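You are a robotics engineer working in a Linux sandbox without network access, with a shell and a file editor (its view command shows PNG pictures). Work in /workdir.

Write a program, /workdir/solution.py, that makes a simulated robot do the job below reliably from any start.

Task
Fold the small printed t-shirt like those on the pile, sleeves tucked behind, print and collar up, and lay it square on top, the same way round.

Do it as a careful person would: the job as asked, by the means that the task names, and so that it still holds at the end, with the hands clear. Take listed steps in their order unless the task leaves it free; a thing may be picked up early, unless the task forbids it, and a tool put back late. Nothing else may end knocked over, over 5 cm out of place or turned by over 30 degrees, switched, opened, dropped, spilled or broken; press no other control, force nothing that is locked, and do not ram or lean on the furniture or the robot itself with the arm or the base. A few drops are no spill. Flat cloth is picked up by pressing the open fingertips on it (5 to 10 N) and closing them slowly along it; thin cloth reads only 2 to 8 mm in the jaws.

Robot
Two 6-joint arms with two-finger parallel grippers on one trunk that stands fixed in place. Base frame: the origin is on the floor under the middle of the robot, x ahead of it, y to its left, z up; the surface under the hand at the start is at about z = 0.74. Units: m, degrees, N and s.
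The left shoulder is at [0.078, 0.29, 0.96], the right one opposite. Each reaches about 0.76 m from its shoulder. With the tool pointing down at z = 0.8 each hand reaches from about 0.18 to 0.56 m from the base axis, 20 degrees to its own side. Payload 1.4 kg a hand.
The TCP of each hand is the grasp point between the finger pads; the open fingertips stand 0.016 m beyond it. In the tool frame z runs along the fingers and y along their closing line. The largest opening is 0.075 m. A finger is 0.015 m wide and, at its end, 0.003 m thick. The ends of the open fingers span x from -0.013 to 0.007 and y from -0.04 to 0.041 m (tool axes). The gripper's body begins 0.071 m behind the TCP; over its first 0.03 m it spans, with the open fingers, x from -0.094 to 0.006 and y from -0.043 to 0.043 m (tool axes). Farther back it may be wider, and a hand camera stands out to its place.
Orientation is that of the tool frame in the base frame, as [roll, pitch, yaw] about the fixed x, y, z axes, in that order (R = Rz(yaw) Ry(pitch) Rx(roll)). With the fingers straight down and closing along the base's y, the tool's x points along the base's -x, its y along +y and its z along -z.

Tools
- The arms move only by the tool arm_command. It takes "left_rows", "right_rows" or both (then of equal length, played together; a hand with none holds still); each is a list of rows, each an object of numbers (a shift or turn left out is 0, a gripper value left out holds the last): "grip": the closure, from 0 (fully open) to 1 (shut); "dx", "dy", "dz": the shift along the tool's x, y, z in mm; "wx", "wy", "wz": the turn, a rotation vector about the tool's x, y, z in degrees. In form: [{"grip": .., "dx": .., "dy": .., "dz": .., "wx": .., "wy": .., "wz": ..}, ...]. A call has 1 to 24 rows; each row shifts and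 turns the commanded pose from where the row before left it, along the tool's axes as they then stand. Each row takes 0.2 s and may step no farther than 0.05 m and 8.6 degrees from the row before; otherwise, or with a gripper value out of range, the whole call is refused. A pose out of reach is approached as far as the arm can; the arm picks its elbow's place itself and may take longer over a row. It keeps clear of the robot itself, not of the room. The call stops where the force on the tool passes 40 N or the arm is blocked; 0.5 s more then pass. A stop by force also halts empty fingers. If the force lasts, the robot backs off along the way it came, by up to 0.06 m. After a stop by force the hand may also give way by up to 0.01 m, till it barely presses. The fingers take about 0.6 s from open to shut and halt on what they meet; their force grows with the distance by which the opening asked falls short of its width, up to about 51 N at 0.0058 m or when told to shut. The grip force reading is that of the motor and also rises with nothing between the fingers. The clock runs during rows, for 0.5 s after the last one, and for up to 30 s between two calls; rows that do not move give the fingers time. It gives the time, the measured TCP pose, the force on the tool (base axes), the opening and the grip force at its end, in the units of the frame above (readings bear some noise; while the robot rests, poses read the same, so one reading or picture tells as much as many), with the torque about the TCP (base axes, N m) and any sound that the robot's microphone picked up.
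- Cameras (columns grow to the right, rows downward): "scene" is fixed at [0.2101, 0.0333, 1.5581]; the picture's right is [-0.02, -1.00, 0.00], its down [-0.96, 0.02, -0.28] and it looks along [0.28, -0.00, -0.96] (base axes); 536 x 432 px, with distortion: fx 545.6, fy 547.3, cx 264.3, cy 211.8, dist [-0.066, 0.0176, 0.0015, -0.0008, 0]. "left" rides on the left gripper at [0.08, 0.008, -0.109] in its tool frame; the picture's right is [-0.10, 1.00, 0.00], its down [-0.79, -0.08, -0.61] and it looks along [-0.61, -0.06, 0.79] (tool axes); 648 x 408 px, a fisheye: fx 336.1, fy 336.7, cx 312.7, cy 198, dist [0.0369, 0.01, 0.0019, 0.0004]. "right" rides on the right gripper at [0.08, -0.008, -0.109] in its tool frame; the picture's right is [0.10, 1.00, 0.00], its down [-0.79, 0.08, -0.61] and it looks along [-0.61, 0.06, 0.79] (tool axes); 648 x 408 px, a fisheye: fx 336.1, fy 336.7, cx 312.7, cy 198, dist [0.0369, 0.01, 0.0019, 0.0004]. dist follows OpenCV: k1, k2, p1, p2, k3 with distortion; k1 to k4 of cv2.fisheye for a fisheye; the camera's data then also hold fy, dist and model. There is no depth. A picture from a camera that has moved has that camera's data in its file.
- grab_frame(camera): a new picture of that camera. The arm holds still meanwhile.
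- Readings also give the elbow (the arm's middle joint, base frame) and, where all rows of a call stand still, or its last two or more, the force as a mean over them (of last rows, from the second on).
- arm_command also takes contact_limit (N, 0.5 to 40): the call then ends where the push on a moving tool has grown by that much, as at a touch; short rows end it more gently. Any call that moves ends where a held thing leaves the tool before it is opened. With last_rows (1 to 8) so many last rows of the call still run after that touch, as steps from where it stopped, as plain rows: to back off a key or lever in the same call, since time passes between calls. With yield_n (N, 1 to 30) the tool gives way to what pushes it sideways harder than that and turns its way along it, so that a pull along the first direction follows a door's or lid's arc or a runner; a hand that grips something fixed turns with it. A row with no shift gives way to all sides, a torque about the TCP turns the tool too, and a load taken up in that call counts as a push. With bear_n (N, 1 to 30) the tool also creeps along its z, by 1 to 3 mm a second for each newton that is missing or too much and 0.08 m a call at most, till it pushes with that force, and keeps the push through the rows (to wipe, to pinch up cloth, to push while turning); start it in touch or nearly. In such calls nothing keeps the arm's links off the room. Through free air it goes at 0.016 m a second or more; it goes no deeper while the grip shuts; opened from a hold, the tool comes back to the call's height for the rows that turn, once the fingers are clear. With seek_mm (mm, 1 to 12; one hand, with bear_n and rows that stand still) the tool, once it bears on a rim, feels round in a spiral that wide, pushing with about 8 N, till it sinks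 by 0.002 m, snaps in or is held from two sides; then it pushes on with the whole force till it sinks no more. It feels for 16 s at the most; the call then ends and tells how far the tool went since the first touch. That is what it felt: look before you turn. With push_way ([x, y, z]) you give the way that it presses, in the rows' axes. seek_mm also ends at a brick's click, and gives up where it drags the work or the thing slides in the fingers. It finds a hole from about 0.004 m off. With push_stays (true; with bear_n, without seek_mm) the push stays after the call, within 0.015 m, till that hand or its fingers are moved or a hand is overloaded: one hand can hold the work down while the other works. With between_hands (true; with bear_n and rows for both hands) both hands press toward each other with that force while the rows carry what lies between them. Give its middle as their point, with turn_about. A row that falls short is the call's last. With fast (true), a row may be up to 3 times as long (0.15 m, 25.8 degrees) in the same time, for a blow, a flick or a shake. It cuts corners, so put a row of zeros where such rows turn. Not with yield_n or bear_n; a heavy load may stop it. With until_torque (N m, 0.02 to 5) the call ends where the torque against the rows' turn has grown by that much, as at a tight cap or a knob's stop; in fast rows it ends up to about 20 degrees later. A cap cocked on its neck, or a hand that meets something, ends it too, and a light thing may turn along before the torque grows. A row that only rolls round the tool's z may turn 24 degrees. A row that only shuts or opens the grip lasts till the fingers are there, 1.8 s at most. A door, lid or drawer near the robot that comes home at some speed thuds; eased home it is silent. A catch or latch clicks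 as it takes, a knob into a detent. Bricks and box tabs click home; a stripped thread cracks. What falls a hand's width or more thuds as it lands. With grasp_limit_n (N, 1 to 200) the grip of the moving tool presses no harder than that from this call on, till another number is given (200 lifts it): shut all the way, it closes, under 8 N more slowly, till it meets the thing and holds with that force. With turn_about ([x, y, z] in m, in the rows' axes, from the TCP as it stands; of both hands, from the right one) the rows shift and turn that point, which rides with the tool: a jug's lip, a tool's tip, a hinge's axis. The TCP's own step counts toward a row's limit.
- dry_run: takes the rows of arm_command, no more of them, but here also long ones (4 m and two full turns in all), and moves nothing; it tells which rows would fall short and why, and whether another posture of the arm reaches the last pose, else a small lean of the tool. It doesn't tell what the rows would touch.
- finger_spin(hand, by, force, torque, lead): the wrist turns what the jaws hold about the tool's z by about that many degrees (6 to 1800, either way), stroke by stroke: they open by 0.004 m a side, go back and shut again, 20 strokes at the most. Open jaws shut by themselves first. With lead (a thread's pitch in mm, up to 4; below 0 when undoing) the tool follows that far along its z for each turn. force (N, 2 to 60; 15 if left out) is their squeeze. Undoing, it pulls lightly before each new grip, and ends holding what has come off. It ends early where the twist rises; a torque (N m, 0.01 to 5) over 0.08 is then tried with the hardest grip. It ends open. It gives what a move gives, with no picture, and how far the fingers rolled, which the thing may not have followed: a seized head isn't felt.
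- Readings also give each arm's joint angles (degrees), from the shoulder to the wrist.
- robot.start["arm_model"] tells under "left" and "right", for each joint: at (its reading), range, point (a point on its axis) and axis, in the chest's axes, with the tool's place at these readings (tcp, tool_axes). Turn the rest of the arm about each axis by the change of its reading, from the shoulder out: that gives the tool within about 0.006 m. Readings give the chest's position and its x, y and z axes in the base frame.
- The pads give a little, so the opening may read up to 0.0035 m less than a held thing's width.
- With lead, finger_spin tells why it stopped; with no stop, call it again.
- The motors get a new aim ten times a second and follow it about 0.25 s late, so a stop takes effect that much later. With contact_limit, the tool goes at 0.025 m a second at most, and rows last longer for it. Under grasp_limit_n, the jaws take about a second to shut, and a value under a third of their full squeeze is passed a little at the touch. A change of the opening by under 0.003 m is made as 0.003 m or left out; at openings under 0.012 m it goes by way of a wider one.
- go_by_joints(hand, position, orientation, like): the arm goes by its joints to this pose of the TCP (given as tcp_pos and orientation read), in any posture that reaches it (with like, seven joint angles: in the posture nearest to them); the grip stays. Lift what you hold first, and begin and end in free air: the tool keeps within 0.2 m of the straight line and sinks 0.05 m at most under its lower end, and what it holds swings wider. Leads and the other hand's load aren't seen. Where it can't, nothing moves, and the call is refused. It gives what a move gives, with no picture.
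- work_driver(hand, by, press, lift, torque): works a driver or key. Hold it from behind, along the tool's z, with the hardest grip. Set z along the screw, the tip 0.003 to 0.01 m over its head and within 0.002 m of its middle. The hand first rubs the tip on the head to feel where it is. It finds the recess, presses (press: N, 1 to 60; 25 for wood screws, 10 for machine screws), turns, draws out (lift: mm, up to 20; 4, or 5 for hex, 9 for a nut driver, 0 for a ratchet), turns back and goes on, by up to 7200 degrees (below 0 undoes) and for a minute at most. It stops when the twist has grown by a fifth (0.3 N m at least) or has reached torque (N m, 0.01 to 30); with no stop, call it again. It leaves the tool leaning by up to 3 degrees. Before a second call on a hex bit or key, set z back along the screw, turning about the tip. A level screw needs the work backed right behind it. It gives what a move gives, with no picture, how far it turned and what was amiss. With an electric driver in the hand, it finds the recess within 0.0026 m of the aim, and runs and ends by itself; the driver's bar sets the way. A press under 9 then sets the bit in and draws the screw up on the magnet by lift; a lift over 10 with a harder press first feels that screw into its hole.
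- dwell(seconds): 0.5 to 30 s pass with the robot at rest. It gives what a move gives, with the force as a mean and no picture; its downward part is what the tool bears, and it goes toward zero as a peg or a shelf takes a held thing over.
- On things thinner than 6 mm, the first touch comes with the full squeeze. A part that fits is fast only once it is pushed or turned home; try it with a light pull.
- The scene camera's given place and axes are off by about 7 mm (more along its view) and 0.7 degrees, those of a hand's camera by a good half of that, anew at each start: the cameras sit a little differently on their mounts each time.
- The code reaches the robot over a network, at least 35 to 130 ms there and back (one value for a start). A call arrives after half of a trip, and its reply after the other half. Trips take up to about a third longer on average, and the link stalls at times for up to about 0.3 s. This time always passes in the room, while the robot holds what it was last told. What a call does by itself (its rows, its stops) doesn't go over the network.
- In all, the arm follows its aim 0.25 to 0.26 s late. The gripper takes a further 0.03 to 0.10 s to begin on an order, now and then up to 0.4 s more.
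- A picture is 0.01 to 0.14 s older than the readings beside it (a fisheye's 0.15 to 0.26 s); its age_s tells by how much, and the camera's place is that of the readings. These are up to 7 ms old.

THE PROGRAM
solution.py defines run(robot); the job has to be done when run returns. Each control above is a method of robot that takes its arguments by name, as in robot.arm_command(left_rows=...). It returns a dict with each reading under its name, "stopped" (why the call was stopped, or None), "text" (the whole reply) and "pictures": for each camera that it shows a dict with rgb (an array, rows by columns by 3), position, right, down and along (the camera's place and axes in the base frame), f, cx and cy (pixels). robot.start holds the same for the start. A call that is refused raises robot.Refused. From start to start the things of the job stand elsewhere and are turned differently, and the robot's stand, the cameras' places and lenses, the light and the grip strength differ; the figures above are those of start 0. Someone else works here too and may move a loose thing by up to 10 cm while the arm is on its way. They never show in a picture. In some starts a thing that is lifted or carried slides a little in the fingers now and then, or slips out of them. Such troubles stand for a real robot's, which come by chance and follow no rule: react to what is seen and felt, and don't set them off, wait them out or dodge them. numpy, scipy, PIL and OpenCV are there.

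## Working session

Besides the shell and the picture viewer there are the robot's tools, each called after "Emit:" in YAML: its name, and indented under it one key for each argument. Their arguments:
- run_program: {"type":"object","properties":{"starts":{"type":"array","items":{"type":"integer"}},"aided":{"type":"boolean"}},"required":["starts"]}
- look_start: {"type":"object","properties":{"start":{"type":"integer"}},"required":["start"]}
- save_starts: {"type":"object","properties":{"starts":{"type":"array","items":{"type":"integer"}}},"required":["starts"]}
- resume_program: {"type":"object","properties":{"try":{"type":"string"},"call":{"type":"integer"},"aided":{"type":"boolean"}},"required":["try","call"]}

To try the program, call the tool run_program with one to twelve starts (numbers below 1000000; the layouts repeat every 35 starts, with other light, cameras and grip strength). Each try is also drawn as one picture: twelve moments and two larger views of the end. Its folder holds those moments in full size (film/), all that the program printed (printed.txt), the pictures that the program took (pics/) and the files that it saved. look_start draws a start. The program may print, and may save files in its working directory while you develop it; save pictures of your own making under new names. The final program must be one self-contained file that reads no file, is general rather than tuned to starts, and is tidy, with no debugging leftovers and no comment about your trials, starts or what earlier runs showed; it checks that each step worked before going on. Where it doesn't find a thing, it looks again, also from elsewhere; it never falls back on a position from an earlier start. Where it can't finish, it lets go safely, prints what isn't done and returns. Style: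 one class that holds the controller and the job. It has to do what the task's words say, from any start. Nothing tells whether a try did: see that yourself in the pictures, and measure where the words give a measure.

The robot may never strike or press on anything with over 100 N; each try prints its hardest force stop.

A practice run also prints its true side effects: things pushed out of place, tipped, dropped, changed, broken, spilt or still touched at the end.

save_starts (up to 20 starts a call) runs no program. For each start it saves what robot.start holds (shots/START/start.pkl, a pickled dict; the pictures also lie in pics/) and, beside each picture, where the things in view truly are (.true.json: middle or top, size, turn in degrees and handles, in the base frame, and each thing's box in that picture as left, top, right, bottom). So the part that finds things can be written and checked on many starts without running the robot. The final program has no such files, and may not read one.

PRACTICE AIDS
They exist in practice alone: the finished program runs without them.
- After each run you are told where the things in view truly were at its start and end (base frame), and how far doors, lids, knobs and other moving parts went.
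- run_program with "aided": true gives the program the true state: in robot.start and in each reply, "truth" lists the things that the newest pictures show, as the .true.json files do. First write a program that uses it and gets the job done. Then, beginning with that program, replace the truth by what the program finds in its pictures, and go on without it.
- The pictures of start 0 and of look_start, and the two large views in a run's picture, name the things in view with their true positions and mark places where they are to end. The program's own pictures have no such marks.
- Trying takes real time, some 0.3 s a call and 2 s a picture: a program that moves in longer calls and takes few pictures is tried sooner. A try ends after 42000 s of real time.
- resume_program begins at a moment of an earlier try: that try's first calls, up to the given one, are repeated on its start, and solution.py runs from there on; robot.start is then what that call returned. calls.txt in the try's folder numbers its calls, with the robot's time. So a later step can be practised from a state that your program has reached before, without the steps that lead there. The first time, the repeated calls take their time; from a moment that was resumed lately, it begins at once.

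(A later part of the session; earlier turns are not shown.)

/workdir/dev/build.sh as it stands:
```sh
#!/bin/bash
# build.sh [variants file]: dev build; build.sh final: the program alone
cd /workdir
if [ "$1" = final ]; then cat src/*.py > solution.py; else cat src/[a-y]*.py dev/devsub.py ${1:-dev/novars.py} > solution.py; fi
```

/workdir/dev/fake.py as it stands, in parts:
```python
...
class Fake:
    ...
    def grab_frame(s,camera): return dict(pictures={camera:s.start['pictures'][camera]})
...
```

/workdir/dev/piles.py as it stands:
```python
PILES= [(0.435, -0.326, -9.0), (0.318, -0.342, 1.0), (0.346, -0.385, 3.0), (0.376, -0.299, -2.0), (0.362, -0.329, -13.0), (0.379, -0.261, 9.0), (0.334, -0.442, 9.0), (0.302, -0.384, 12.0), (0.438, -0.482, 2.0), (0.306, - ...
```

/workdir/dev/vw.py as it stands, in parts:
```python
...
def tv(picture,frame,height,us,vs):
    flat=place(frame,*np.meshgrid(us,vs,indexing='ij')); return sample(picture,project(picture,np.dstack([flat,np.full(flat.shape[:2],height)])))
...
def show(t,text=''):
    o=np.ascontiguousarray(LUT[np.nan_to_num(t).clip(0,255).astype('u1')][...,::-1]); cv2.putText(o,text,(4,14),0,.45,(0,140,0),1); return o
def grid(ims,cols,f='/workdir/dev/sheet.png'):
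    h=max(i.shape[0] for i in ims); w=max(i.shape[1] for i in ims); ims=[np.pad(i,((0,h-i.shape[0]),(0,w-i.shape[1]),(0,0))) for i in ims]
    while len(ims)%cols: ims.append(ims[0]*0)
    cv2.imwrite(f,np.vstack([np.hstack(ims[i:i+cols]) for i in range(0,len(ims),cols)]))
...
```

View /workdir/dev/sheet.png

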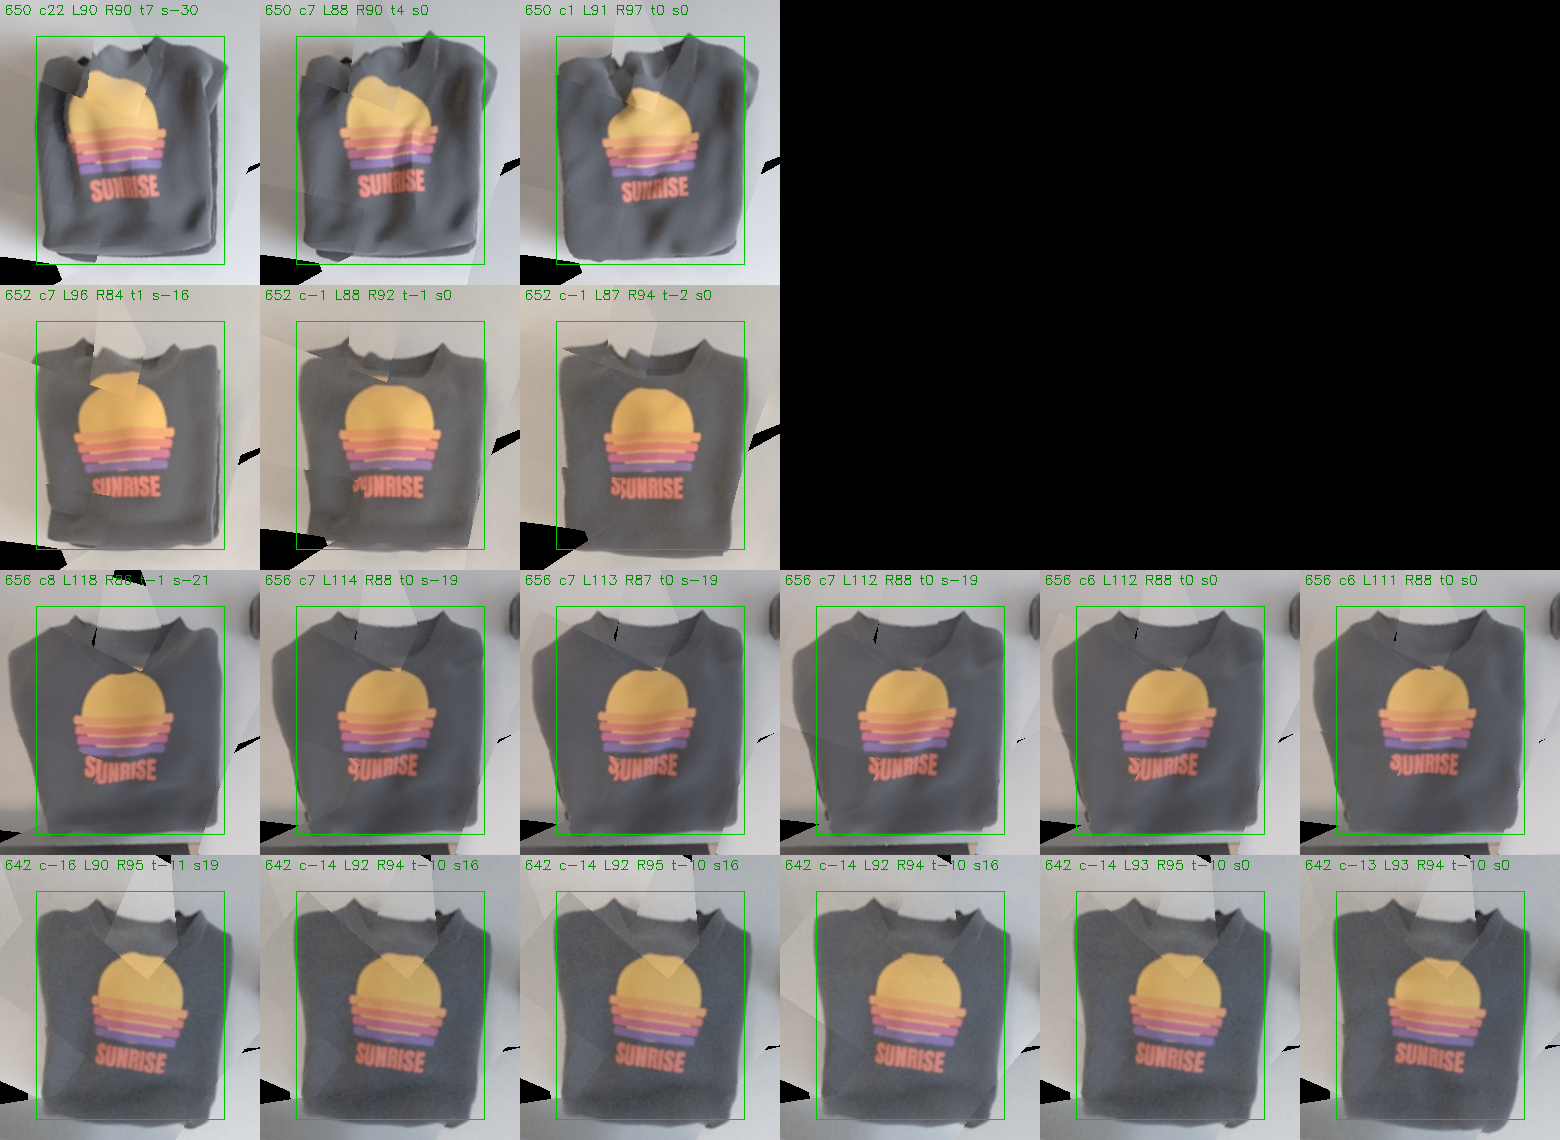

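```bash
cd /workdir && cat dev/devsub.py; cat dev/novars.py; cat dev/ev2.py; cat dev/seq2.py
```

```text
import os,sys,time,json,traceback
NO=int(os.getcwd().split('start')[-1].split('_')[0])
def note(*a):
    with open('log.txt','a') as f: print(*[np.round(x,4).tolist() if isinstance(x,(np.ndarray,float)) else x for x in a],file=f)
def caller():
    f=sys._getframe(2); o=[]
    while f and f.f_code.co_name!='run':
        if f.f_code.co_name not in('move','set_jaws','send','look','wrapped','carry'): o.append(f.f_code.co_name)
        f=f.f_back
    return o[0] if o else 'run'
class Dev(ShirtFolder):
    t0=time.time()
    def send(s,rows,**k):
        try: super().send(rows,**k)
        finally: s.record(rows,k,caller())
    def record(s,rows,k,tag):
        R=s.reading
        if 'grasp_limit_n' in k: tag='close'
        o=f"{tag:10s} t={R['time']} r={time.time()-s.t0:.0f} n{len(rows)}"
        for h in SIDE:
            p=s.true_chain(h,s.joints(h))[0]
            o+=" | %.3f %.3f %.3f e(%d %d %d) Fz%.0f o%.1f"%(*p,*np.round((p-s.goal[h][0])*1000),R[h+'_force'][2],1000*R[h+'_opening'])
        extra=[l for l in R['text'].split('\n') if l and not l.startswith(('left_','right_','time','chest','left joints','right joints','stops so'))]
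        if extra: o+='\n      ! '+' | '.join(extra).replace('out of reach, approached as far as the arm can','OOR')[:260]
        note(o)
        with open('rec.jsonl','a') as f: print(json.dumps(dict(tag=tag,t=R['time'],**{h:dict(q=R[h+'_joint angles'],F=R[h+'_force'],g=s.goal[h][0].tolist()) for h in SIDE})),file=f)
    widths=np.zeros(1)
    def along_edges(s,*a):
        r=super().along_edges(*a); s.widths=r[2]; return r
    def look_at_top(s):
        m,p=super().look_at_top(); note('>> inspect',np.r_[local(s.pile,m),m[2]-s.pile[2],beyond_edges(s.pile,p).max(initial=0),local(s.pile,place(m,*COLLAR))[1]]); return m,p
    def topz(s,tag):
        T=[t for t in s.robot.grab_frame(camera='right').get('truth',[]) if t['name'].startswith('small')]
        with open('views.jsonl','a') as f: print(json.dumps(dict(tag='topz',name='right',truth=T)),file=f)
        if T: note('TOP',tag,round(1000*(T[0]['top_z']-0.802)),round(1000*(T[0]['centre'][2]-0.802)))
    def put_back(s):
        note('SAY put_back',traceback.format_exc()[-200:].replace('\n',' ')); super().put_back()
    npic=0
    def look(s,camera):
        g=s.robot.grab_frame; out={}
        class Tap:
            def grab_frame(_,camera): out.update(g(camera=camera)); return out
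        rob,s.robot=s.robot,Tap()
        try: p=super().look(camera)
        finally: s.robot=rob
        c=s.corrected(p); s.npic+=1; tag=caller()
        if tag=='look_at': tag=[f.name for f in traceback.extract_stack() if f.name not in('look','look_at')][-1]
        with open('views.jsonl','a') as f: print(json.dumps(dict(tag=tag,name=camera,sum=int(p['rgb'].sum()),raw={k:np.asarray(v).tolist() for k,v in p.items() if k not in('rgb','smooth')},errors=s.errors.tolist(),truth=[t for t in out.get('truth',[]) if t['name'].startswith(('small','folded'))],**{k:np.asarray(c[k]).tolist() for k in('position','right','down','along','f','fy','cx','cy','dist','model')})),file=f)
        return p
    def align(s,*a,**k):
        r=super().align(*a,**k); note('   align',r,s.errors[THING]); return r
def logged(name):
    f=getattr(Dev,name)
    def wrapped(s,*a,**k):
        r=f(s,*a,**k); note(">>",name,*(r if isinstance(r,tuple) else [s.pile,s.top] if 'pile' in name else [r,np.round(s.widths[::3]*1000)] if 'strip' in name else [r])); return r
    setattr(Dev,name,wrapped)
for n in [n for n in vars(ShirtFolder) if n.startswith(('find_','calibrate','measure_')) and n!='find_things']: logged(n)
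def run(robot):
    globals().update(VARS.get(NO,{})); note(VARS.get(NO,{}))
    try: globals().get('JOB',Dev.run)(Dev(robot))
    except Exception: note(traceback.format_exc()); print(traceback.format_exc()[-300:])
VARS={}
# ev2.py run [starts]: each look at the top with its truth; mosaics of first, all strokes and last
exec(open('/workdir/dev/vw.py').read())
ims=[]; MODE=sys.argv[3] if len(sys.argv)>3 else 'ends'
for n,d in tries(*sys.argv[1:3]):
    V=[v for v in views(d)]; k0=max(i for i,v in enumerate(V) if v['tag']=='cloth_near'); V=[v for v in V[k0+1:] if v['tag']=='views_of']
    ins=[eval(x) for x in re.findall(r'>> inspect (\[.*?\])',open(d+'/log.txt').read())]; row=[]
    for k in range(0,len(V),3):
        G=V[k:k+3]; T=[t for v in G for t in v['truth']]; t=[x for x in T if x['name'].startswith('small')][-1]; P=[x for x in T if x['name'].startswith('folded') and x['centre'][2]>0.785][-1]
        F=np.r_[P['centre'][:2],P['yaw']+90]; L=lambda p:np.round(1000*local(F,np.array(p))).astype(int).tolist()
        print(n,k//3,'off %4d'%(1000*ins[k//3][4]),'top',round(1000*(t['top_z']-0.802)),'mid',L(t['centre']),'neck',L(t['neck']),round(1000*(t['neck'][2]-0.802)),'corners',sorted(L(t['corners'])),'hem',L(t['own_corners'][:2]),[round(1000*(c[2]-0.802)) for c in t['own_corners'][:2]])
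        W=[tv(pix(v),F,0.815,np.arange(0.15,-0.14,-0.001),np.arange(0.13,-0.13,-0.001)) for v in G]; m=W[2]
        for o in W[1],W[0]: m=np.where(np.isnan(m),o,m)
        o=show(m,f'{n} {k//3}'); cv2.rectangle(o,(130-94,150-114),(130+94,150+114),(0,200,0),1); row.append(o)
    ims+=[row[0],row[-1]] if MODE=='ends' else (row+[row[0]*0]*7)[:7]
grid(ims,6 if MODE=='ends' else 7)
# seq2.py run starts: strip (scene) and each triple of views on the pile after the lay-on, for final-build tries
exec(open('/workdir/dev/vw.py').read())
def load(f):
    p=json.load(open(f)); p.update({k:np.array(p[k],float) for k in('position','right','down','along')})
    p['rgb']=cv2.imread(f[:-4]+'png')[...,::-1].copy(); p['smooth']=cv2.GaussianBlur(p['rgb'].astype('f4'),(0,0),0.6); return p
rows=[]
for a in sys.argv[1:]:
    d=glob.glob(f'/workdir/runs/{a}')[0]; fs=sorted(glob.glob(d+'/pics/*.json')); k=max(i for i,f in enumerate(fs) if 'scene' in f)
    row=[show(tv(load(fs[k]),np.zeros(3),0.748,np.arange(0.72,0.18,-0.0016),np.arange(0.15,-0.35,-0.0016)),d[-3:])]
    rest=[f for f in fs[k+1:] if 'right' in f]; rest=rest[len(rest)%3:]
    for f in rest[1::3]: row.append(show(load(f)['rgb'][10:348,170:483],os.path.basename(f)[:3]))
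    rows.append((row+[row[0]*0]*5)[:5])
grid(sum(rows,[]),5)
```

```bash
cd /workdir && dev/build.sh && tail -5 solution.py
```

```text
def run(robot):
    globals().update(VARS.get(NO,{})); note(VARS.get(NO,{}))
    try: globals().get('JOB',Dev.run)(Dev(robot))
    except Exception: note(traceback.format_exc()); print(traceback.format_exc()[-300:])
VARS={}
```

Emit:
run_program:
  starts: [656,650]
  aided: true

```text
start 656: the program ran to its end; ended at 228 s after 121 calls; force stops 0; side effects: none; picture: runs/056_start656/film.png
truly, at the start (base frame, m): small printed t-shirt middle [0.477, 0.034, 0.742], its own corners (two of the hem, then the upper outer ends) [[0.252, 0.209, 0.742], [0.239, -0.123, 0.742], [0.582, -0.223, 0.743], [0.602, 0.281, 0.743]], the middle of its top edge [0.68, 0.026, 0.742], 100% lying open; folded printed t-shirt middle [0.294, -0.379, 0.792], turned -92.0 degrees; folded printed t-shirt middle [0.297, -0.387, 0.771], turned -91.0 degrees; folded printed t-shirt middle [0.303, -0.383, 0.75], turned -94.0 degrees
truly, at the end (base frame, m): small printed t-shirt middle [0.282, -0.38, 0.815], its own corners (two of the hem, then the upper outer ends) [[0.376, -0.334, 0.809], [0.364, -0.447, 0.807], [0.319, -0.37, 0.815], [0.337, -0.371, 0.81]], the middle of its top edge [0.389, -0.379, 0.805], 27% lying open; folded printed t-shirt middle [0.294, -0.379, 0.792], turned -92.0 degrees; folded printed t-shirt middle [0.297, -0.387, 0.771], turned -91.0 degrees; folded printed t-shirt middle [0.303, -0.383, 0.75], turned -94.0 degrees; banded t-shirt roll middle [0.422, -0.598, 0.76], turned -89.0 degrees
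truly, parts that move: brown carton left bottom flap turns from 90 (shut) to 0 (open) degrees: 0 at the start, 0 to 0 on the way, 0 at the end; brown carton front bottom flap turns from 90 (shut) to 0 (open) degrees: 0 at the start, 0 to 0 on the way, 0 at the end; brown carton left wall turns from 90 (shut) to 0 (open) degrees: 2 at the start, 2 to 2 on the way, 2 at the end; brown carton left top flap turns from 90 (shut) to 0 (open) degrees: 0 at the start, 0 to 0 on the way, 0 at the end
The shirt lies folded on the pile.

start 650: the program ran to its end; ended at 295 s after 152 calls; force stops 0; side effects: none; picture: runs/056_start650/film.png
truly, at the start (base frame, m): small printed t-shirt middle [0.506, -0.032, 0.742], its own corners (two of the hem, then the upper outer ends) [[0.286, 0.149, 0.742], [0.264, -0.183, 0.742], [0.604, -0.292, 0.743], [0.637, 0.212, 0.743]], the middle of its top edge [0.709, -0.046, 0.742], 100% lying open; folded printed t-shirt middle [0.437, -0.429, 0.792], turned -94.0 degrees; folded printed t-shirt middle [0.44, -0.438, 0.771], turned -93.0 degrees; folded printed t-shirt middle [0.446, -0.434, 0.75], turned -95.0 degrees
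truly, at the end (base frame, m): small printed t-shirt middle [0.43, -0.433, 0.815], its own corners (two of the hem, then the upper outer ends) [[0.534, -0.377, 0.807], [0.526, -0.462, 0.812], [0.503, -0.433, 0.817], [0.458, -0.439, 0.824]], the middle of its top edge [0.531, -0.436, 0.804], 29% lying open; folded printed t-shirt middle [0.435, -0.43, 0.792], turned -95.0 degrees; folded printed t-shirt middle [0.439, -0.436, 0.771], turned -95.0 degrees; folded printed t-shirt middle [0.442, -0.435, 0.75], turned -95.0 degrees; banded t-shirt roll middle [0.472, -0.648, 0.76], turned -89.0 degrees
truly, parts that move: brown carton left bottom flap turns from 90 (shut) to 0 (open) degrees: 0 at the start, 0 to 0 on the way, 0 at the end; brown carton left wall turns from 90 (shut) to 0 (open) degrees: 2 at the start, 2 to 2 on the way, 2 at the end; brown carton front bottom flap turns from 90 (shut) to 0 (open) degrees: 0 at the start, 0 to 0 on the way, 0 at the end; brown carton left top flap turns from 90 (shut) to 0 (open) degrees: 0 at the start, 0 to 0 on the way, 0 at the end; brown carton front top flap turns from 90 (shut) to 0 (open) degrees: 0 at the start, 0 to 0 on the way, 0 at the end
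The shirt lies folded on the pile.
```

```bash
cd /workdir && for n in 656 650; do echo == $n; awk '/find_strip/{c++} c>=2' runs/056_start$n/log.txt | cut -c1-330 | head -24; done; python3 dev/ev2.py 56 all
```

```text
== 656
>> find_strip [0.2359, 0.0158, -20.8429] [187.0, 183.0, 178.0, 174.0, 169.0, 163.0]
pinch_fold t=129.2 r=744 n19 | 0.455 0.027 0.894 e(-6 2 2) Fz0 o75.0 | 0.404 -0.137 0.895 e(6 4 3) Fz1 o75.0
press_on   t=130.8 r=747 n5 | 0.446 -0.014 0.765 e(-1 -2 3) Fz1 o48.1 | 0.409 -0.103 0.761 e(-2 0 -1) Fz2 o48.1
press_on   t=131.8 r=756 n2 | 0.450 -0.017 0.751 e(4 -5 9) Fz5 o48.1 | 0.414 -0.100 0.746 e(2 3 4) Fz5 o48.1
press_on   t=132.8 r=777 n2 | 0.447 -0.013 0.749 e(1 -2 0) Fz7 o47.9 | 0.412 -0.102 0.744 e(0 2 0) Fz8 o47.9
close      t=134.9 r=823 n1 | 0.441 -0.010 0.748 e(-5 1 -1) Fz11 o4.7 | 0.409 -0.103 0.744 e(-3 0 0) Fz10 o5.5
lay_on     t=138.1 r=892 n12 | 0.463 -0.053 1.066 e(50 274 -1) Fz1 o4.7 | 0.425 -0.144 1.069 e(6 287 3) Fz-3 o5.5
lay_on     t=140.9 r=940 n11 | 0.404 -0.329 1.069 e(-9 -2 2) Fz-1 o4.6 | 0.408 -0.424 1.058 e(-10 7 -8) Fz-2 o5.3
lay_on     t=143.4 r=996 n9 | 0.295 -0.325 0.905 e(102 -2 77) Fz-1 o4.6 | 0.291 -0.417 0.918 e(92 10 90) Fz0 o5.3
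lay_on     t=145.8 r=1063 n9 | 0.202 -0.326 0.837 e(8 -3 9) Fz1 o4.6 | 0.203 -0.424 0.827 e(4 3 -2) Fz0 o5.1
release    t=151.5 r=1187 n1 | 0.195 -0.323 0.833 e(1 0 4) Fz0 o21.7 | 0.201 -0.428 0.826 e(1 -1 -2) Fz-1 o22.2
release    t=157.0 r=1292 n24 | 0.296 0.417 0.995 e(-4 -3 -5) Fz-1 o75.0 | 0.293 -0.417 1.001 e(-7 3 1) Fz-1 o74.9
look_at    t=159.8 r=1301 n11 | 0.294 0.419 0.996 e(-6 -1 -4) Fz-1 o75.0 | 0.271 -0.369 0.958 e(-7 8 3) Fz1 o74.9
look_at    t=162.8 r=1314 n11 | 0.294 0.419 0.996 e(-6 -1 -4) Fz-1 o75.0 | 0.253 -0.366 0.956 e(-12 1 2) Fz-0 o74.9
look_at    t=166.4 r=1325 n14 | 0.294 0.419 0.996 e(-6 -1 -4) Fz-1 o75.0 | 0.294 -0.371 0.955 e(6 -1 -1) Fz0 o74.9
views_of   t=169.6 r=1332 n12 | 0.293 0.419 0.997 e(-7 -1 -3) Fz-1 o75.0 | 0.293 -0.415 0.998 e(-7 5 -2) Fz-1 o74.9
>> inspect [0.0018, 0.005, -6.4047, 0.0008, 0.0023]
press_top  t=171.3 r=1335 n3 | 0.293 0.419 0.997 e(-7 -1 -3) Fz-1 o75.0 | 0.293 -0.374 0.916 e(4 3 -1) Fz1 o20.1
press_top  t=175.1 r=1424 n16 | 0.294 0.420 0.997 e(-6 0 -3) Fz-2 o75.0 | 0.361 -0.452 0.873 e(3 5 1) Fz-1 o20.1
press_top  t=176.3 r=1428 n3 | 0.294 0.420 0.997 e(-6 0 -3) Fz-1 o75.0 | 0.285 -0.372 0.920 e(-5 4 2) Fz0 o20.1
look_at    t=179.6 r=1433 n13 | 0.294 0.420 0.997 e(-6 0 -3) Fz-1 o75.0 | 0.276 -0.373 0.956 e(-2 4 1) Fz-0 o74.7
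look_at    t=182.6 r=1440 n11 | 0.294 0.420 0.997 e(-6 0 -3) Fz-0 o75.0 | 0.260 -0.369 0.957 e(-5 -1 4) Fz1 o74.7
look_at    t=186.2 r=1452 n14 | 0.294 0.420 0.997 e(-6 0 -3) Fz0 o75.0 | 0.292 -0.371 0.954 e(4 -1 -2) Fz-0 o74.7
views_of   t=189.3 r=1466 n12 | 0.294 0.420 0.998 e(-6 0 -2) Fz-0 o75.0 | 0.294 -0.415 0.999 e(-6 5 -1) Fz-1 o74.7
== 650
>> find_strip [0.2281, 0.0158, 19.2688] [178.0, 176.0, 170.0, 170.0, 166.0, 165.0]
pinch_fold t=164.9 r=964 n20 | 0.397 0.171 0.890 e(3 3 -2) Fz1 o74.9 | 0.446 -0.006 0.891 e(-7 -6 -1) Fz-2 o74.7
press_on   t=166.5 r=971 n5 | 0.404 0.133 0.758 e(-3 3 -4) Fz0 o47.7 | 0.438 0.039 0.763 e(-1 2 1) Fz1 o47.7
press_on   t=167.5 r=988 n2 | 0.412 0.130 0.747 e(5 0 5) Fz4 o47.7 | 0.442 0.043 0.754 e(3 5 12) Fz7 o47.7
press_on   t=168.4 r=1007 n2 | 0.409 0.133 0.744 e(2 3 -1) Fz7 o47.5 | 0.440 0.039 0.753 e(1 2 1) Fz8 o47.7
close      t=170.6 r=1051 n1 | 0.406 0.132 0.744 e(-1 1 -1) Fz9 o5.1 | 0.434 0.035 0.752 e(-5 -2 0) Fz9 o3.5
pinch_fold t=171.8 r=1074 n1 | 0.405 0.131 0.744 e(-2 1 -1) Fz11 o47.8 | 0.430 0.032 0.753 e(-9 -5 0) Fz12 o48.2
press_on   t=173.4 r=1099 n5 | 0.402 0.135 0.758 e(-5 4 -4) Fz-0 o48.5 | 0.441 0.032 0.766 e(0 1 4) Fz2 o48.3
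press_on   t=174.4 r=1111 n2 | 0.410 0.131 0.746 e(4 1 4) Fz6 o48.5 | 0.443 0.034 0.753 e(2 3 11) Fz8 o48.5
press_on   t=175.4 r=1127 n2 | 0.410 0.133 0.744 e(3 3 0) Fz8 o47.4 | 0.442 0.032 0.753 e(0 0 2) Fz9 o48.3
close      t=177.5 r=1168 n1 | 0.408 0.133 0.744 e(1 3 0) Fz10 o4.3 | 0.435 0.027 0.752 e(-7 -4 1) Fz13 o4.8
lay_on     t=181.1 r=1333 n14 | 0.462 0.045 1.063 e(-108 280 3) Fz-1 o4.2 | 0.481 -0.062 1.065 e(-85 285 -5) Fz2 o4.5
lay_on     t=184.4 r=1435 n13 | 0.564 -0.236 1.070 e(-6 -1 10) Fz0 o4.2 | 0.555 -0.338 1.064 e(-10 8 -6) Fz0 o4.5
lay_on     t=186.8 r=1560 n8 | 0.468 -0.231 0.917 e(117 -7 95) Fz0 o4.2 | 0.458 -0.336 0.931 e(112 -1 99) Fz0 o4.2
lay_on     t=189.0 r=1611 n8 | 0.359 -0.226 0.829 e(8 -2 7) Fz-0 o4.2 | 0.354 -0.329 0.830 e(7 6 -2) Fz0 o4.2
release    t=194.5 r=1703 n1 | 0.356 -0.223 0.825 e(5 0 3) Fz1 o22.2 | 0.352 -0.333 0.828 e(5 2 -4) Fz-0 o22.2
release    t=199.4 r=1735 n21 | 0.296 0.419 1.001 e(-4 -1 1) Fz-2 o74.9 | 0.294 -0.417 0.997 e(-6 3 -3) Fz-1 o75.0
look_at    t=202.4 r=1740 n12 | 0.294 0.422 1.000 e(-6 2 0) Fz-1 o74.9 | 0.415 -0.286 0.954 e(-9 0 1) Fz-0 o75.0
look_at    t=205.3 r=1746 n11 | 0.293 0.422 1.001 e(-7 2 1) Fz-2 o74.9 | 0.389 -0.283 0.946 e(-10 -4 -1) Fz-1 o75.0
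look_at    t=209.1 r=1754 n15 | 0.294 0.422 1.001 e(-6 2 1) Fz-2 o74.9 | 0.405 -0.285 0.954 e(-11 -7 2) Fz0 o75.0
views_of   t=212.2 r=1761 n12 | 0.294 0.422 1.001 e(-6 2 1) Fz-0 o74.9 | 0.294 -0.416 0.998 e(-6 4 -2) Fz0 o75.0
>> inspect [0.0055, -0.0048, -2.2716, 0.0095, -0.0032]
press_top  t=214.4 r=1766 n5 | 0.294 0.423 1.001 e(-6 3 1) Fz-1 o74.9 | 0.438 -0.279 0.914 e(-5 2 -2) Fz-1 o44.0
press_top  t=217.2 r=1795 n11 | 0.294 0.423 1.001 e(-6 3 1) Fz-0 o74.9 | 0.362 -0.321 0.870 e(1 1 -1) Fz-1 o44.0
650 0 off   -3 top 43 mid [-5, -1] neck [93, 5] 2 corners [[-98, -79], [-97, 81], [74, 108], [92, -111]] hem [[93, 63], [90, -21]] [5, 9]
650 1 off   -5 top 33 mid [-5, -2] neck [95, 4] 2 corners [[-105, 81], [-95, -84], [76, 110], [92, -111]] hem [[93, 64], [93, -23]] [5, 10]
650 2 off   -3 top 33 mid [-5, -2] neck [95, 4] 2 corners [[-105, 81], [-95, -84], [76, 110], [92, -111]] hem [[93, 64], [93, -23]] [5, 10]
650 3 off    0 top 33 mid [-5, -3] neck [96, 2] 2 corners [[-104, 81], [-96, -85], [76, 108], [91, -112]] hem [[94, 61], [93, -24]] [5, 10]
656 0 off    2 top 44 mid [-14, 2] neck [95, 6] 16 corners [[-112, -77], [-111, 86], [78, -93], [88, 97]] hem [[70, 46], [68, -61]] [10, 6]
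656 1 off   -5 top 40 mid [-13, -1] neck [95, 0] 5 corners [[-112, -77], [-109, 86], [76, -106], [93, 91]] hem [[72, 45], [71, -68]] [7, 5]
656 2 off   -2 top 34 mid [-12, -1] neck [95, 3] 3 corners [[-114, -78], [-109, 87], [78, -104], [96, 92]] hem [[80, 48], [72, -66]] [7, 5]
```

```bash
cd /workdir && cat dev/res_head.py | head -60; cat dev/mkres.py | head -40; ls dev/v*.py; cat dev/v10.py
```

```text
VARS={}
def truth(s,tag):
    T=s.robot.grab_frame(camera='right').get('truth',[]); S=[t for t in T if t['name'].startswith('small')]
    with open('views.jsonl','a') as f: print(json.dumps(dict(tag='topz',name='right',truth=[t for t in T if t['name'].startswith(('small','folded'))])),file=f)
    P=[p for p in T if p['name'].startswith('folded') and p['centre'][2]>0.785]
    if not S: return
    t=S[0]; F=np.r_[P[0]['centre'][:2],P[0]['yaw']+90] if P else s.pile; L=lambda p:np.round(1000*local(F,np.array(p))).astype(int).tolist()
    m=f"{tag:8s} top {round(1000*(t['top_z']-0.802))} mid {L(t['centre'])} {round(1000*(t['centre'][2]-0.802))} neck {L(t['neck'])} {round(1000*(t['neck'][2]-0.802))} corners {sorted(L(t['corners']))} hem {L(t['own_corners'][:2])} pile {np.round(local(s.pile,F)*1000)}"
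    note('TR',m); print(m)
def stroke(s,u,v,du,dv,yaw=0,opening=0.045,level=0.016,press=2):
    h=hand_for(s.pile)
    def at(u,v,height,**more): return dict({h:(np.r_[place(s.pile,u,v),s.top+height],tool(s.pile[2]+yaw))},**more)
    s.move(at(u,v,0.1,opening=opening),at(u,v,0.065))
    with contextlib.suppress(Blocked): s.move(at(u,v,level+0.008,step=0.025),at(u,v,level,press=press,rows=2))
    s.move(at(u+du,v+dv,level,press=press,step=0.006),at(u+du,v+dv,level+0.008,rows=2),at(u+du,v+dv,0.1,step=0.03))
    truth(s,'stroke')
def restore(s):
    S=STATES[NO]; s.errors=np.array(S['errors']); s.pile=np.array(S['pile']); s.top=S['top']
    R=s.reading; s.start_from_reading(SIDE)
    for h in SIDE: s.reading=s.robot.go_by_joints(hand=h,position=list(R[h+'_tcp_pos']),orientation=list(R[h+'_orientation']),like=list(R[h+'_joint angles']))
def run(robot):
    robot.start.setdefault('arm_model',MODEL)
    try:
        s=Dev(robot); restore(s); JOB(s)
    except Exception: note(traceback.format_exc()); print(traceback.format_exc()[-300:])
# states after the lay-on of earlier tries, for resumed runs
exec(open('/workdir/dev/vw.py').read())
S={}
for a in sys.argv[1:]:
    run,n=a.split(':')
    for n,d in tries(run,n):
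        V=views(d); log=open(d+'/log.txt').read().split('\n'); k=max(i for i,l in enumerate(log) if l.startswith('lay_on'))
        l=[l for l in log[:k] if l.startswith('>> find_pile')][-1][13:].rsplit(' ',1)
        t=[x for x in log[k:] if x.startswith('release')][1].split('t=')[1].split()[0]
        call=[c.split()[0] for c in open(d+'/calls.txt') if len(c.split())>1 and c.split()[1]==t][0]
        S[n]=dict(pile=eval(l[0]),top=float(l[1]),errors=np.round([v for v in V if v['tag']=='cloth_near'][-1]['errors'],6).tolist())
        print(os.path.basename(d),call,l)
m=Stub(0).start; print(m['arm_model']['left']['at'],Stub(5).start['arm_model']['left']['at'],m['chest position'],Stub(5).start['chest position'])
open('/workdir/dev/states.py','w').write('STATES='+repr(S)+'\nMODEL='+repr(json.loads(json.dumps(m['arm_model'],default=lambda a:a.tolist())))+'\n')
dev/v1.py
dev/v10.py
dev/v2.py
dev/v3.py
dev/v4.py
dev/v5.py
dev/v6.py
dev/v7.py
dev/v8.py
dev/v9.py
dev/vw.py
VARS={603:dict(CUT=0.5),616:dict(CUT=0.44)}
CUT=None
_look=Dev.look
def look(s,camera):
    p=_look(s,camera)
    if camera=='scene' and CUT:
        a,b,e=project(p,np.array([[CUT,-.1,TABLE],[CUT,.1,TABLE],[0.25,0,TABLE]])); rows,cols=np.mgrid[:p['rgb'].shape[0],:p['rgb'].shape[1]]
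        sd=lambda x,y:(b[0]-a[0])*(y-a[1])-(b[1]-a[1])*(x-a[0]); p['smooth'][sd(cols,rows)*sd(*e)<0]=np.nan
    return p
_caller=caller
def caller():
    f=sys._getframe(2); o=[]
    while f and f.f_code.co_name!='run':
        if f.f_code.co_name not in('move','set_jaws','send','look','wrapped','carry'): o.append(f.f_code.co_name)
        f=f.f_back
    return o[0] if o else 'run'
Dev.look=look
```

```bash
cd /workdir && dev/build.sh final && cat > dev/t29.py <<'E'
exec(open('/workdir/dev/vw.py').read())
def load(f):
    p=json.load(open(f)); p.update({k:np.array(p[k],float) for k in('position','right','down','along')})
    p['rgb']=cv2.imread(f[:-4]+'png')[...,::-1].copy(); p['smooth']=cv2.GaussianBlur(p['rgb'].astype('f4'),(0,0),0.6); return p
rows=[]
for a in sys.argv[1:]:
    d=f'/workdir/runs/{a}'; fs=sorted(glob.glob(d+'/pics/*.json')); k=max(i for i,f in enumerate(fs) if 'scene' in f)
    row=[show(tv(load(fs[k]),np.zeros(3),0.748,np.arange(0.70,0.18,-0.0013),np.arange(0.27,-0.25,-0.0013)),a)]
    for f in [f for f in fs[k+1:] if 'right' in f][:3]: row.append(show(load(f)['rgb'][0:400,125:525],os.path.basename(f)[:3]))
    rows+=row
grid(rows,4)
E
python3 dev/t29.py 054_start656 056_start656 054_start650 056_start650
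```

```text
(no output)
```

View /workdir/dev/sheet.png

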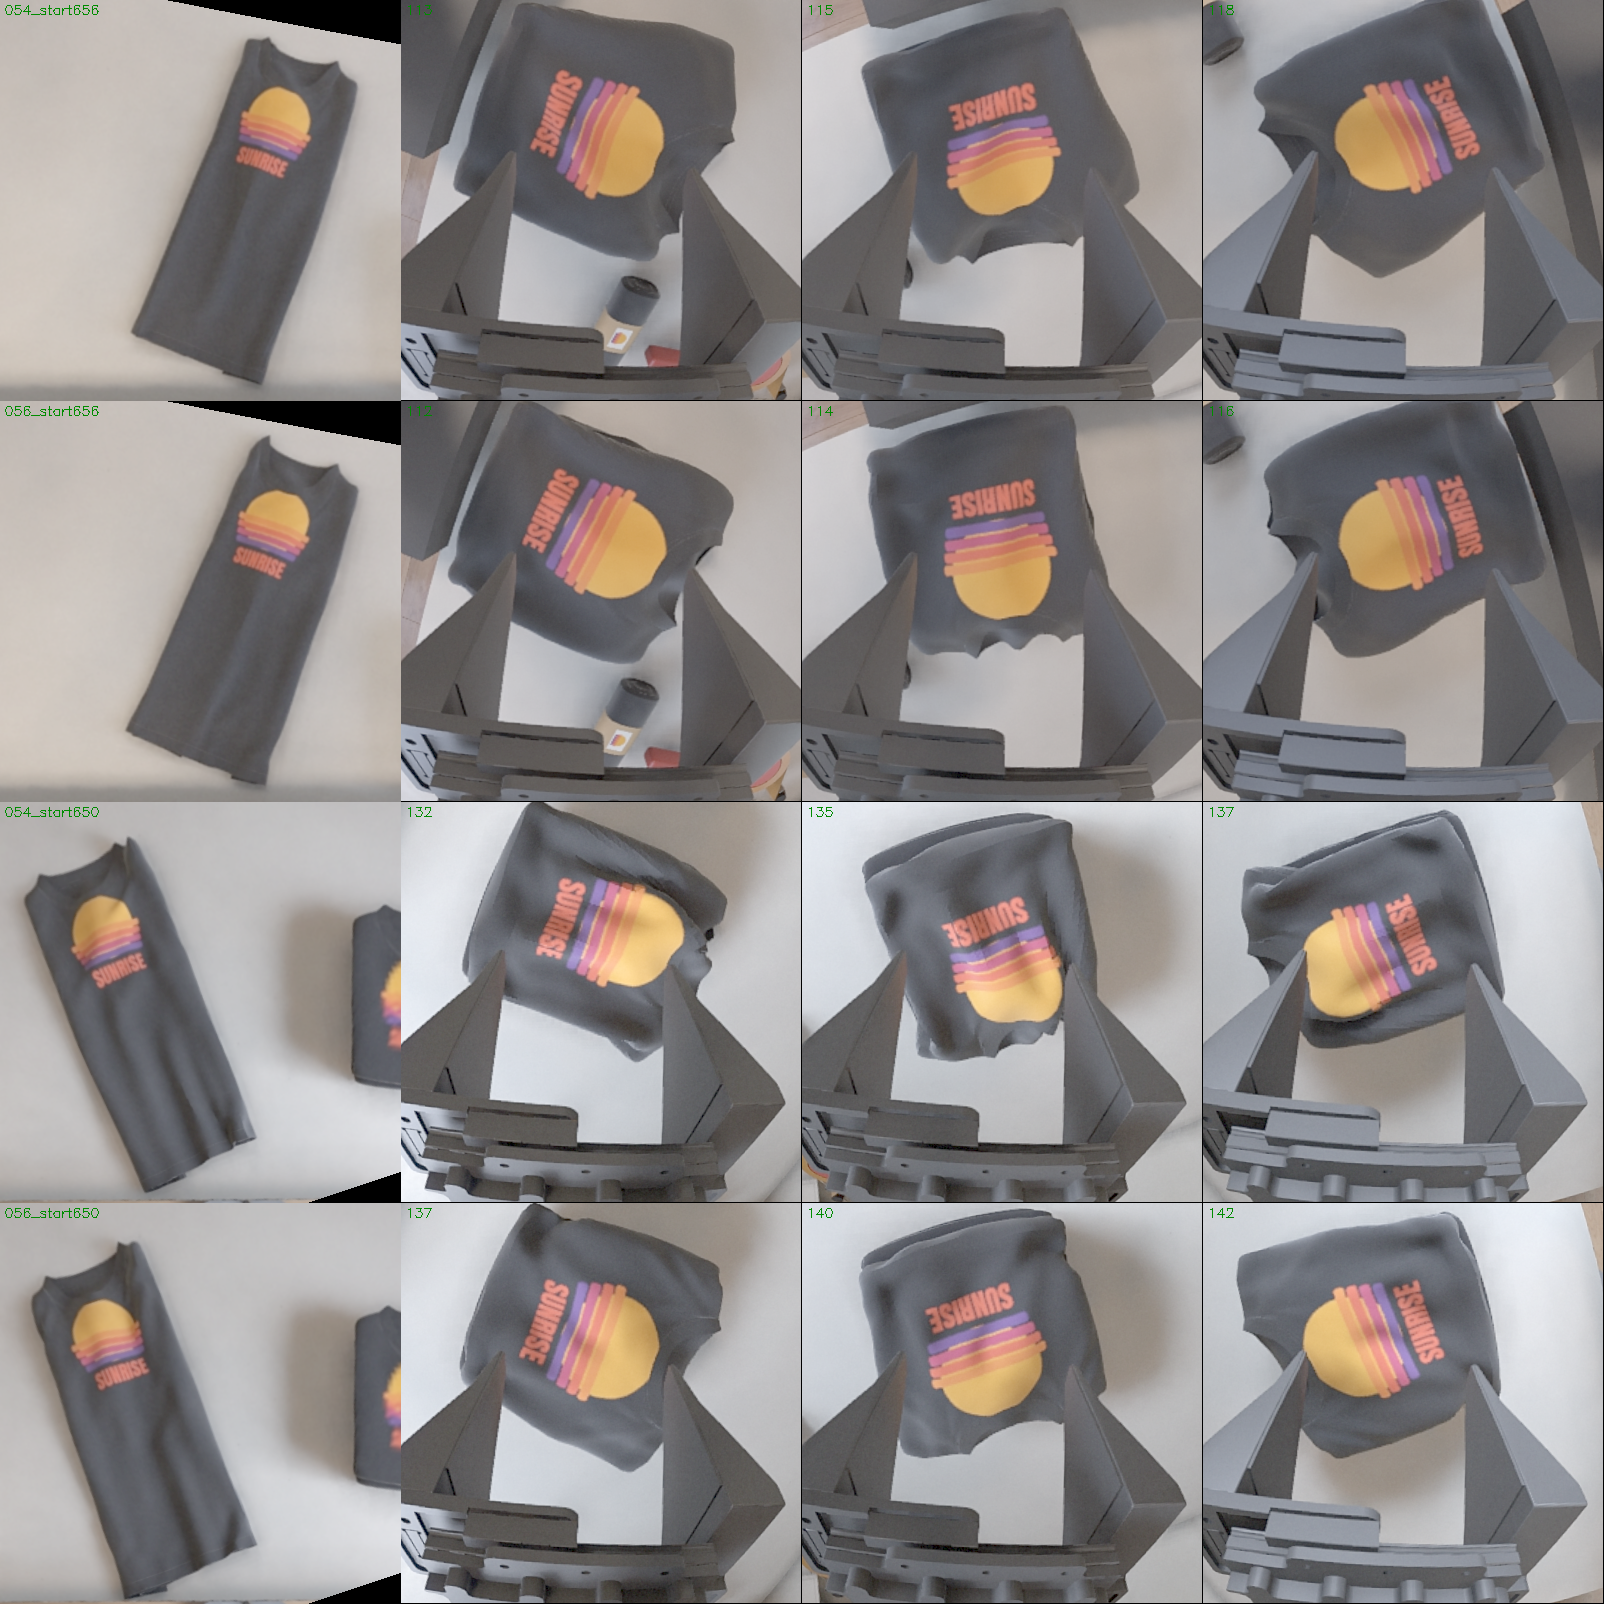

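```bash
cd /workdir && cat dev/rb.sh; cat dev/r4.py; sed -n 1,30p dev/vw.py; python3 dev/replay.py 54:656 54:650 52:642 54:652 54:647 2>&1 | cut -c1-400
```

```text
#!/bin/bash
cd /workdir; cat dev/states.py dev/res_head.py $1 > /tmp/resvars.py; dev/build.sh /tmp/resvars.py; python3 -m py_compile solution.py
def restore(s):
    S=STATES[NO]; s.errors=np.array(S['errors']); s.pile=np.array(S['pile']); s.top=S['top']; s.start_from_reading(SIDE)
def JOB(s):
    note(s.goal['right'][0]); ShirtFolder.put_back(s); truth(s,'freed'); s.pat_flat(); s.check_shirt(); truth(s,'end')
# recorded views of a try, with the program's classes
import sys,glob,json,pickle,numpy as np,cv2,re,os
sys.path.insert(0,'/workdir/dev')
exec(''.join(open(f).read() for f in sorted(glob.glob('/workdir/src/[a-y]*.py'))))
exec(open('/workdir/dev/piles.py').read())
def tv(picture,frame,height,us,vs):
    flat=place(frame,*np.meshgrid(us,vs,indexing='ij')); return sample(picture,project(picture,np.dstack([flat,np.full(flat.shape[:2],height)])))
np.set_printoptions(precision=3,suppress=True,linewidth=220)
LUT=(255*(np.arange(256)/255)**0.5).astype('u1')
def tries(run,st='all'):
    for d in sorted(glob.glob(f'/workdir/runs/{int(run):03d}_*'),key=lambda d:int(d.split('start')[1].split('_')[0])):
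        n=int(d.split('start')[1].split('_')[0])
        if st=='all' or str(n) in st.split(','): yield n,d
def views(d):
    V=[json.loads(l) for l in open(d+'/views.jsonl')]; fs=sorted(glob.glob(d+'/pics/*.png')); fs=[f for f in fs if not os.path.basename(f).startswith('000')]
    for v,f in zip(V,fs): assert f.endswith(v['name']+'.png'),(f,v['name']); v['file']=f
    return V[:len(fs)]
def pix(v,raw=False):
    p={k:(np.array(x) if isinstance(x,list) and k not in('truth',) else x) for k,x in (v['raw'] if raw else v).items()}
    p['rgb']=cv2.imread(v['file'])[...,::-1].copy(); p['smooth']=cv2.GaussianBlur(p['rgb'].astype('f4'),(0,0),0.9); return p
def show(t,text=''):
    o=np.ascontiguousarray(LUT[np.nan_to_num(t).clip(0,255).astype('u1')][...,::-1]); cv2.putText(o,text,(4,14),0,.45,(0,140,0),1); return o
def grid(ims,cols,f='/workdir/dev/sheet.png'):
    h=max(i.shape[0] for i in ims); w=max(i.shape[1] for i in ims); ims=[np.pad(i,((0,h-i.shape[0]),(0,w-i.shape[1]),(0,0))) for i in ims]
    while len(ims)%cols: ims.append(ims[0]*0)
    cv2.imwrite(f,np.vstack([np.hstack(ims[i:i+cols]) for i in range(0,len(ims),cols)]))
class Stub:
    def __init__(s,n): s.start=pickle.load(open(f'/workdir/shots/{n%35}/start.pkl','rb'))
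054_start656 resume at 87 next picture 113_right.json [ 0.29  -0.377 -0.992] 0.8039391494068012 None [-0.229 -0.039  0.009  2.011 -0.643 -1.43 ] [['85', '146.6', 's', 'arm_command'], ['86', '152.2', 's', 'arm_command'], ['87', '157.9', 's', 'arm_command'], ['88', '160.7', 's', 'arm_command'], ['89', '160.8', 's', 'grab_frame'], ['90', '163.7', 's', 'arm_command']]
054_start650 resume at 104 next picture 132_right.json [ 0.442 -0.278 -2.836] 0.8017866668515989 [ 0.437 -0.429 -2.437] [-0.063 -0.067 -0.122 -2.45  -0.202 -0.307] [['102', '186.7', 's', 'arm_command'], ['103', '187.6', 's', 'arm_command'], ['104', '192.5', 's', 'arm_command'], ['105', '195.5', 's', 'arm_command'], ['106', '195.6', 's', 'grab_frame'], ['107', '198.4', 's', 'arm_command']]
052_start642 resume at 87 next picture 112_right.json [ 0.338 -0.369 14.013] 0.8050755309773528 None [-0.06  -0.058 -0.002  1.221  2.459  1.136] [['85', '159.7', 's', 'arm_command'], ['86', '161.1', 's', 'arm_command'], ['87', '166.8', 's', 'arm_command'], ['88', '169.7', 's', 'arm_command'], ['89', '169.9', 's', 'grab_frame'], ['90', '172.8', 's', 'arm_command']]
054_start652 resume at 104 next picture 131_right.json [ 0.437 -0.237 -4.38 ] 0.804276087472886 [ 0.468 -0.335 -3.378] [ 0.173 -0.085 -0.108 -6.091  2.404  0.2  ] [['102', '184.5', 's', 'arm_command'], ['103', '190.1', 's', 'arm_command'], ['104', '195.1', 's', 'arm_command'], ['105', '198.2', 's', 'arm_command'], ['106', '198.3', 's', 'grab_frame'], ['107', '201.2', 's', 'arm_command']]
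054_start647 resume at 89 next picture 114_right.json [ 0.409 -0.33   5.599] 0.8005867493829341 None [-0.172 -0.003  0.045  2.552  0.837 -0.974] [['87', '150.4', 's', 'arm_command'], ['88', '151.3', 's', 'arm_command'], ['89', '156.5', 's', 'arm_command'], ['90', '159.5', 's', 'arm_command'], ['91', '159.5', 's', 'grab_frame'], ['92', '162.4', 's', 'arm_command']]
```

```bash
cd /workdir && cat > solution.py <<'E'
def run(robot):
    R=robot.start
    print({k:R[k] for k in R if 'opening' in k or 'grip' in k or 'tcp' in k or 'orient' in k}); print(R['text'][-600:])
    for c in ('scene','left','right'):
        T=robot.grab_frame(camera=c).get('truth',[])
        print(c,[{k:t[k] for k in ('centre','own_corners','neck') if k in t} for t in T if t['name'].startswith('small')])
E
```

```text
(no output)
```

Emit:
resume_program:
  try: "054_start656"
  call: 83
  aided: true

```text
start 656: the program ran to its end; ended at 142 s after 3 calls; force stops 0; side effects: kids tee is still touched; picture: runs/057_start656/film.png
truly, at the start (base frame, m): small printed t-shirt middle [0.477, 0.034, 0.742], its own corners (two of the hem, then the upper outer ends) [[0.252, 0.209, 0.742], [0.239, -0.123, 0.742], [0.582, -0.223, 0.743], [0.602, 0.281, 0.743]], the middle of its top edge [0.68, 0.026, 0.742], 100% lying open; folded printed t-shirt middle [0.294, -0.379, 0.792], turned -92.0 degrees; folded printed t-shirt middle [0.297, -0.387, 0.771], turned -91.0 degrees; folded printed t-shirt middle [0.303, -0.383, 0.75], turned -94.0 degrees
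truly, at the end (base frame, m): small printed t-shirt middle [0.405, -0.376, 0.963], its own corners (two of the hem, then the upper outer ends) [[0.396, -0.303, 0.848], [0.377, -0.419, 0.859], [0.391, -0.412, 0.919], [0.383, -0.356, 0.858]], the middle of its top edge [0.407, -0.378, 0.863], 12% lying open; folded printed t-shirt middle [0.294, -0.379, 0.792], turned -92.0 degrees; folded printed t-shirt middle [0.297, -0.387, 0.771], turned -91.0 degrees; folded printed t-shirt middle [0.303, -0.383, 0.75], turned -94.0 degrees; banded t-shirt roll middle [0.422, -0.598, 0.76], turned -89.0 degrees; red tape gun middle [0.635, -0.605, 0.769], turned 1.0 degrees
{'left_tcp_pos': [0.4018, -0.315, 1.0715], 'left_orientation': [149.9, 80.2, 63.8], 'left_opening': 0.0036, 'left_grip_force': 52.9, 'right_tcp_pos': [0.3956, -0.4435, 1.0721], 'right_orientation': [-150.4, 32.0, -90.5], 'right_opening': 0.0055, 'right_grip_force': 39.0}
gles: [54.5, 57.0, 0.0, 35.7, 7.2, 59.2, -10.1]
left_elbow: [0.2, 0.1031, 1.104]
right_tcp_pos: [0.3956, -0.4435, 1.0721]
right_orientation: [-150.4, 32.0, -90.5]
right_force: [-0.5, 1.6, -1.9]
right_torque: [0.09, 0.01, -0.02]
right_opening: 0.0055
right_grip_force: 39.0
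right_joint angles: [-35.7, 7.7, 0.0, 80.1, 81.5, 48.6, -112.5]
right_elbow: [0.105, -0.3319, 1.222]
left joints allow a turn about the tool's z of: [100.0, -20.0]
right joints allow a turn about the tool's z of: [240.0, 0.0]
chest position: [0.0, 0.0001, 0.9598]
chest axes: [[1.0, 0.0, 0.0], [0.0, 1.0, 0.0], [0.0, 0.0, 1.0]]
scene [{'centre': [0.41, -0.377, 0.963], 'own_corners': [[0.414, -0.303, 0.848], [0.39, -0.42, 0.858], [0.398, -0.413, 0.918], [0.393, -0.357, 0.857]], 'neck': [0.413, -0.38, 0.863]}]
left [{'centre': [0.408, -0.376, 0.963], 'own_corners': [[0.406, -0.302, 0.848], [0.383, -0.416, 0.859], [0.394, -0.411, 0.919], [0.389, -0.355, 0.857]], 'neck': [0.41, -0.38, 0.863]}]
right [{'centre': [0.406, -0.376, 0.963], 'own_corners': [[0.397, -0.302, 0.848], [0.377, -0.418, 0.859], [0.391, -0.411, 0.919], [0.385, -0.355, 0.858]], 'neck': [0.408, -0.378, 0.863]}]
```

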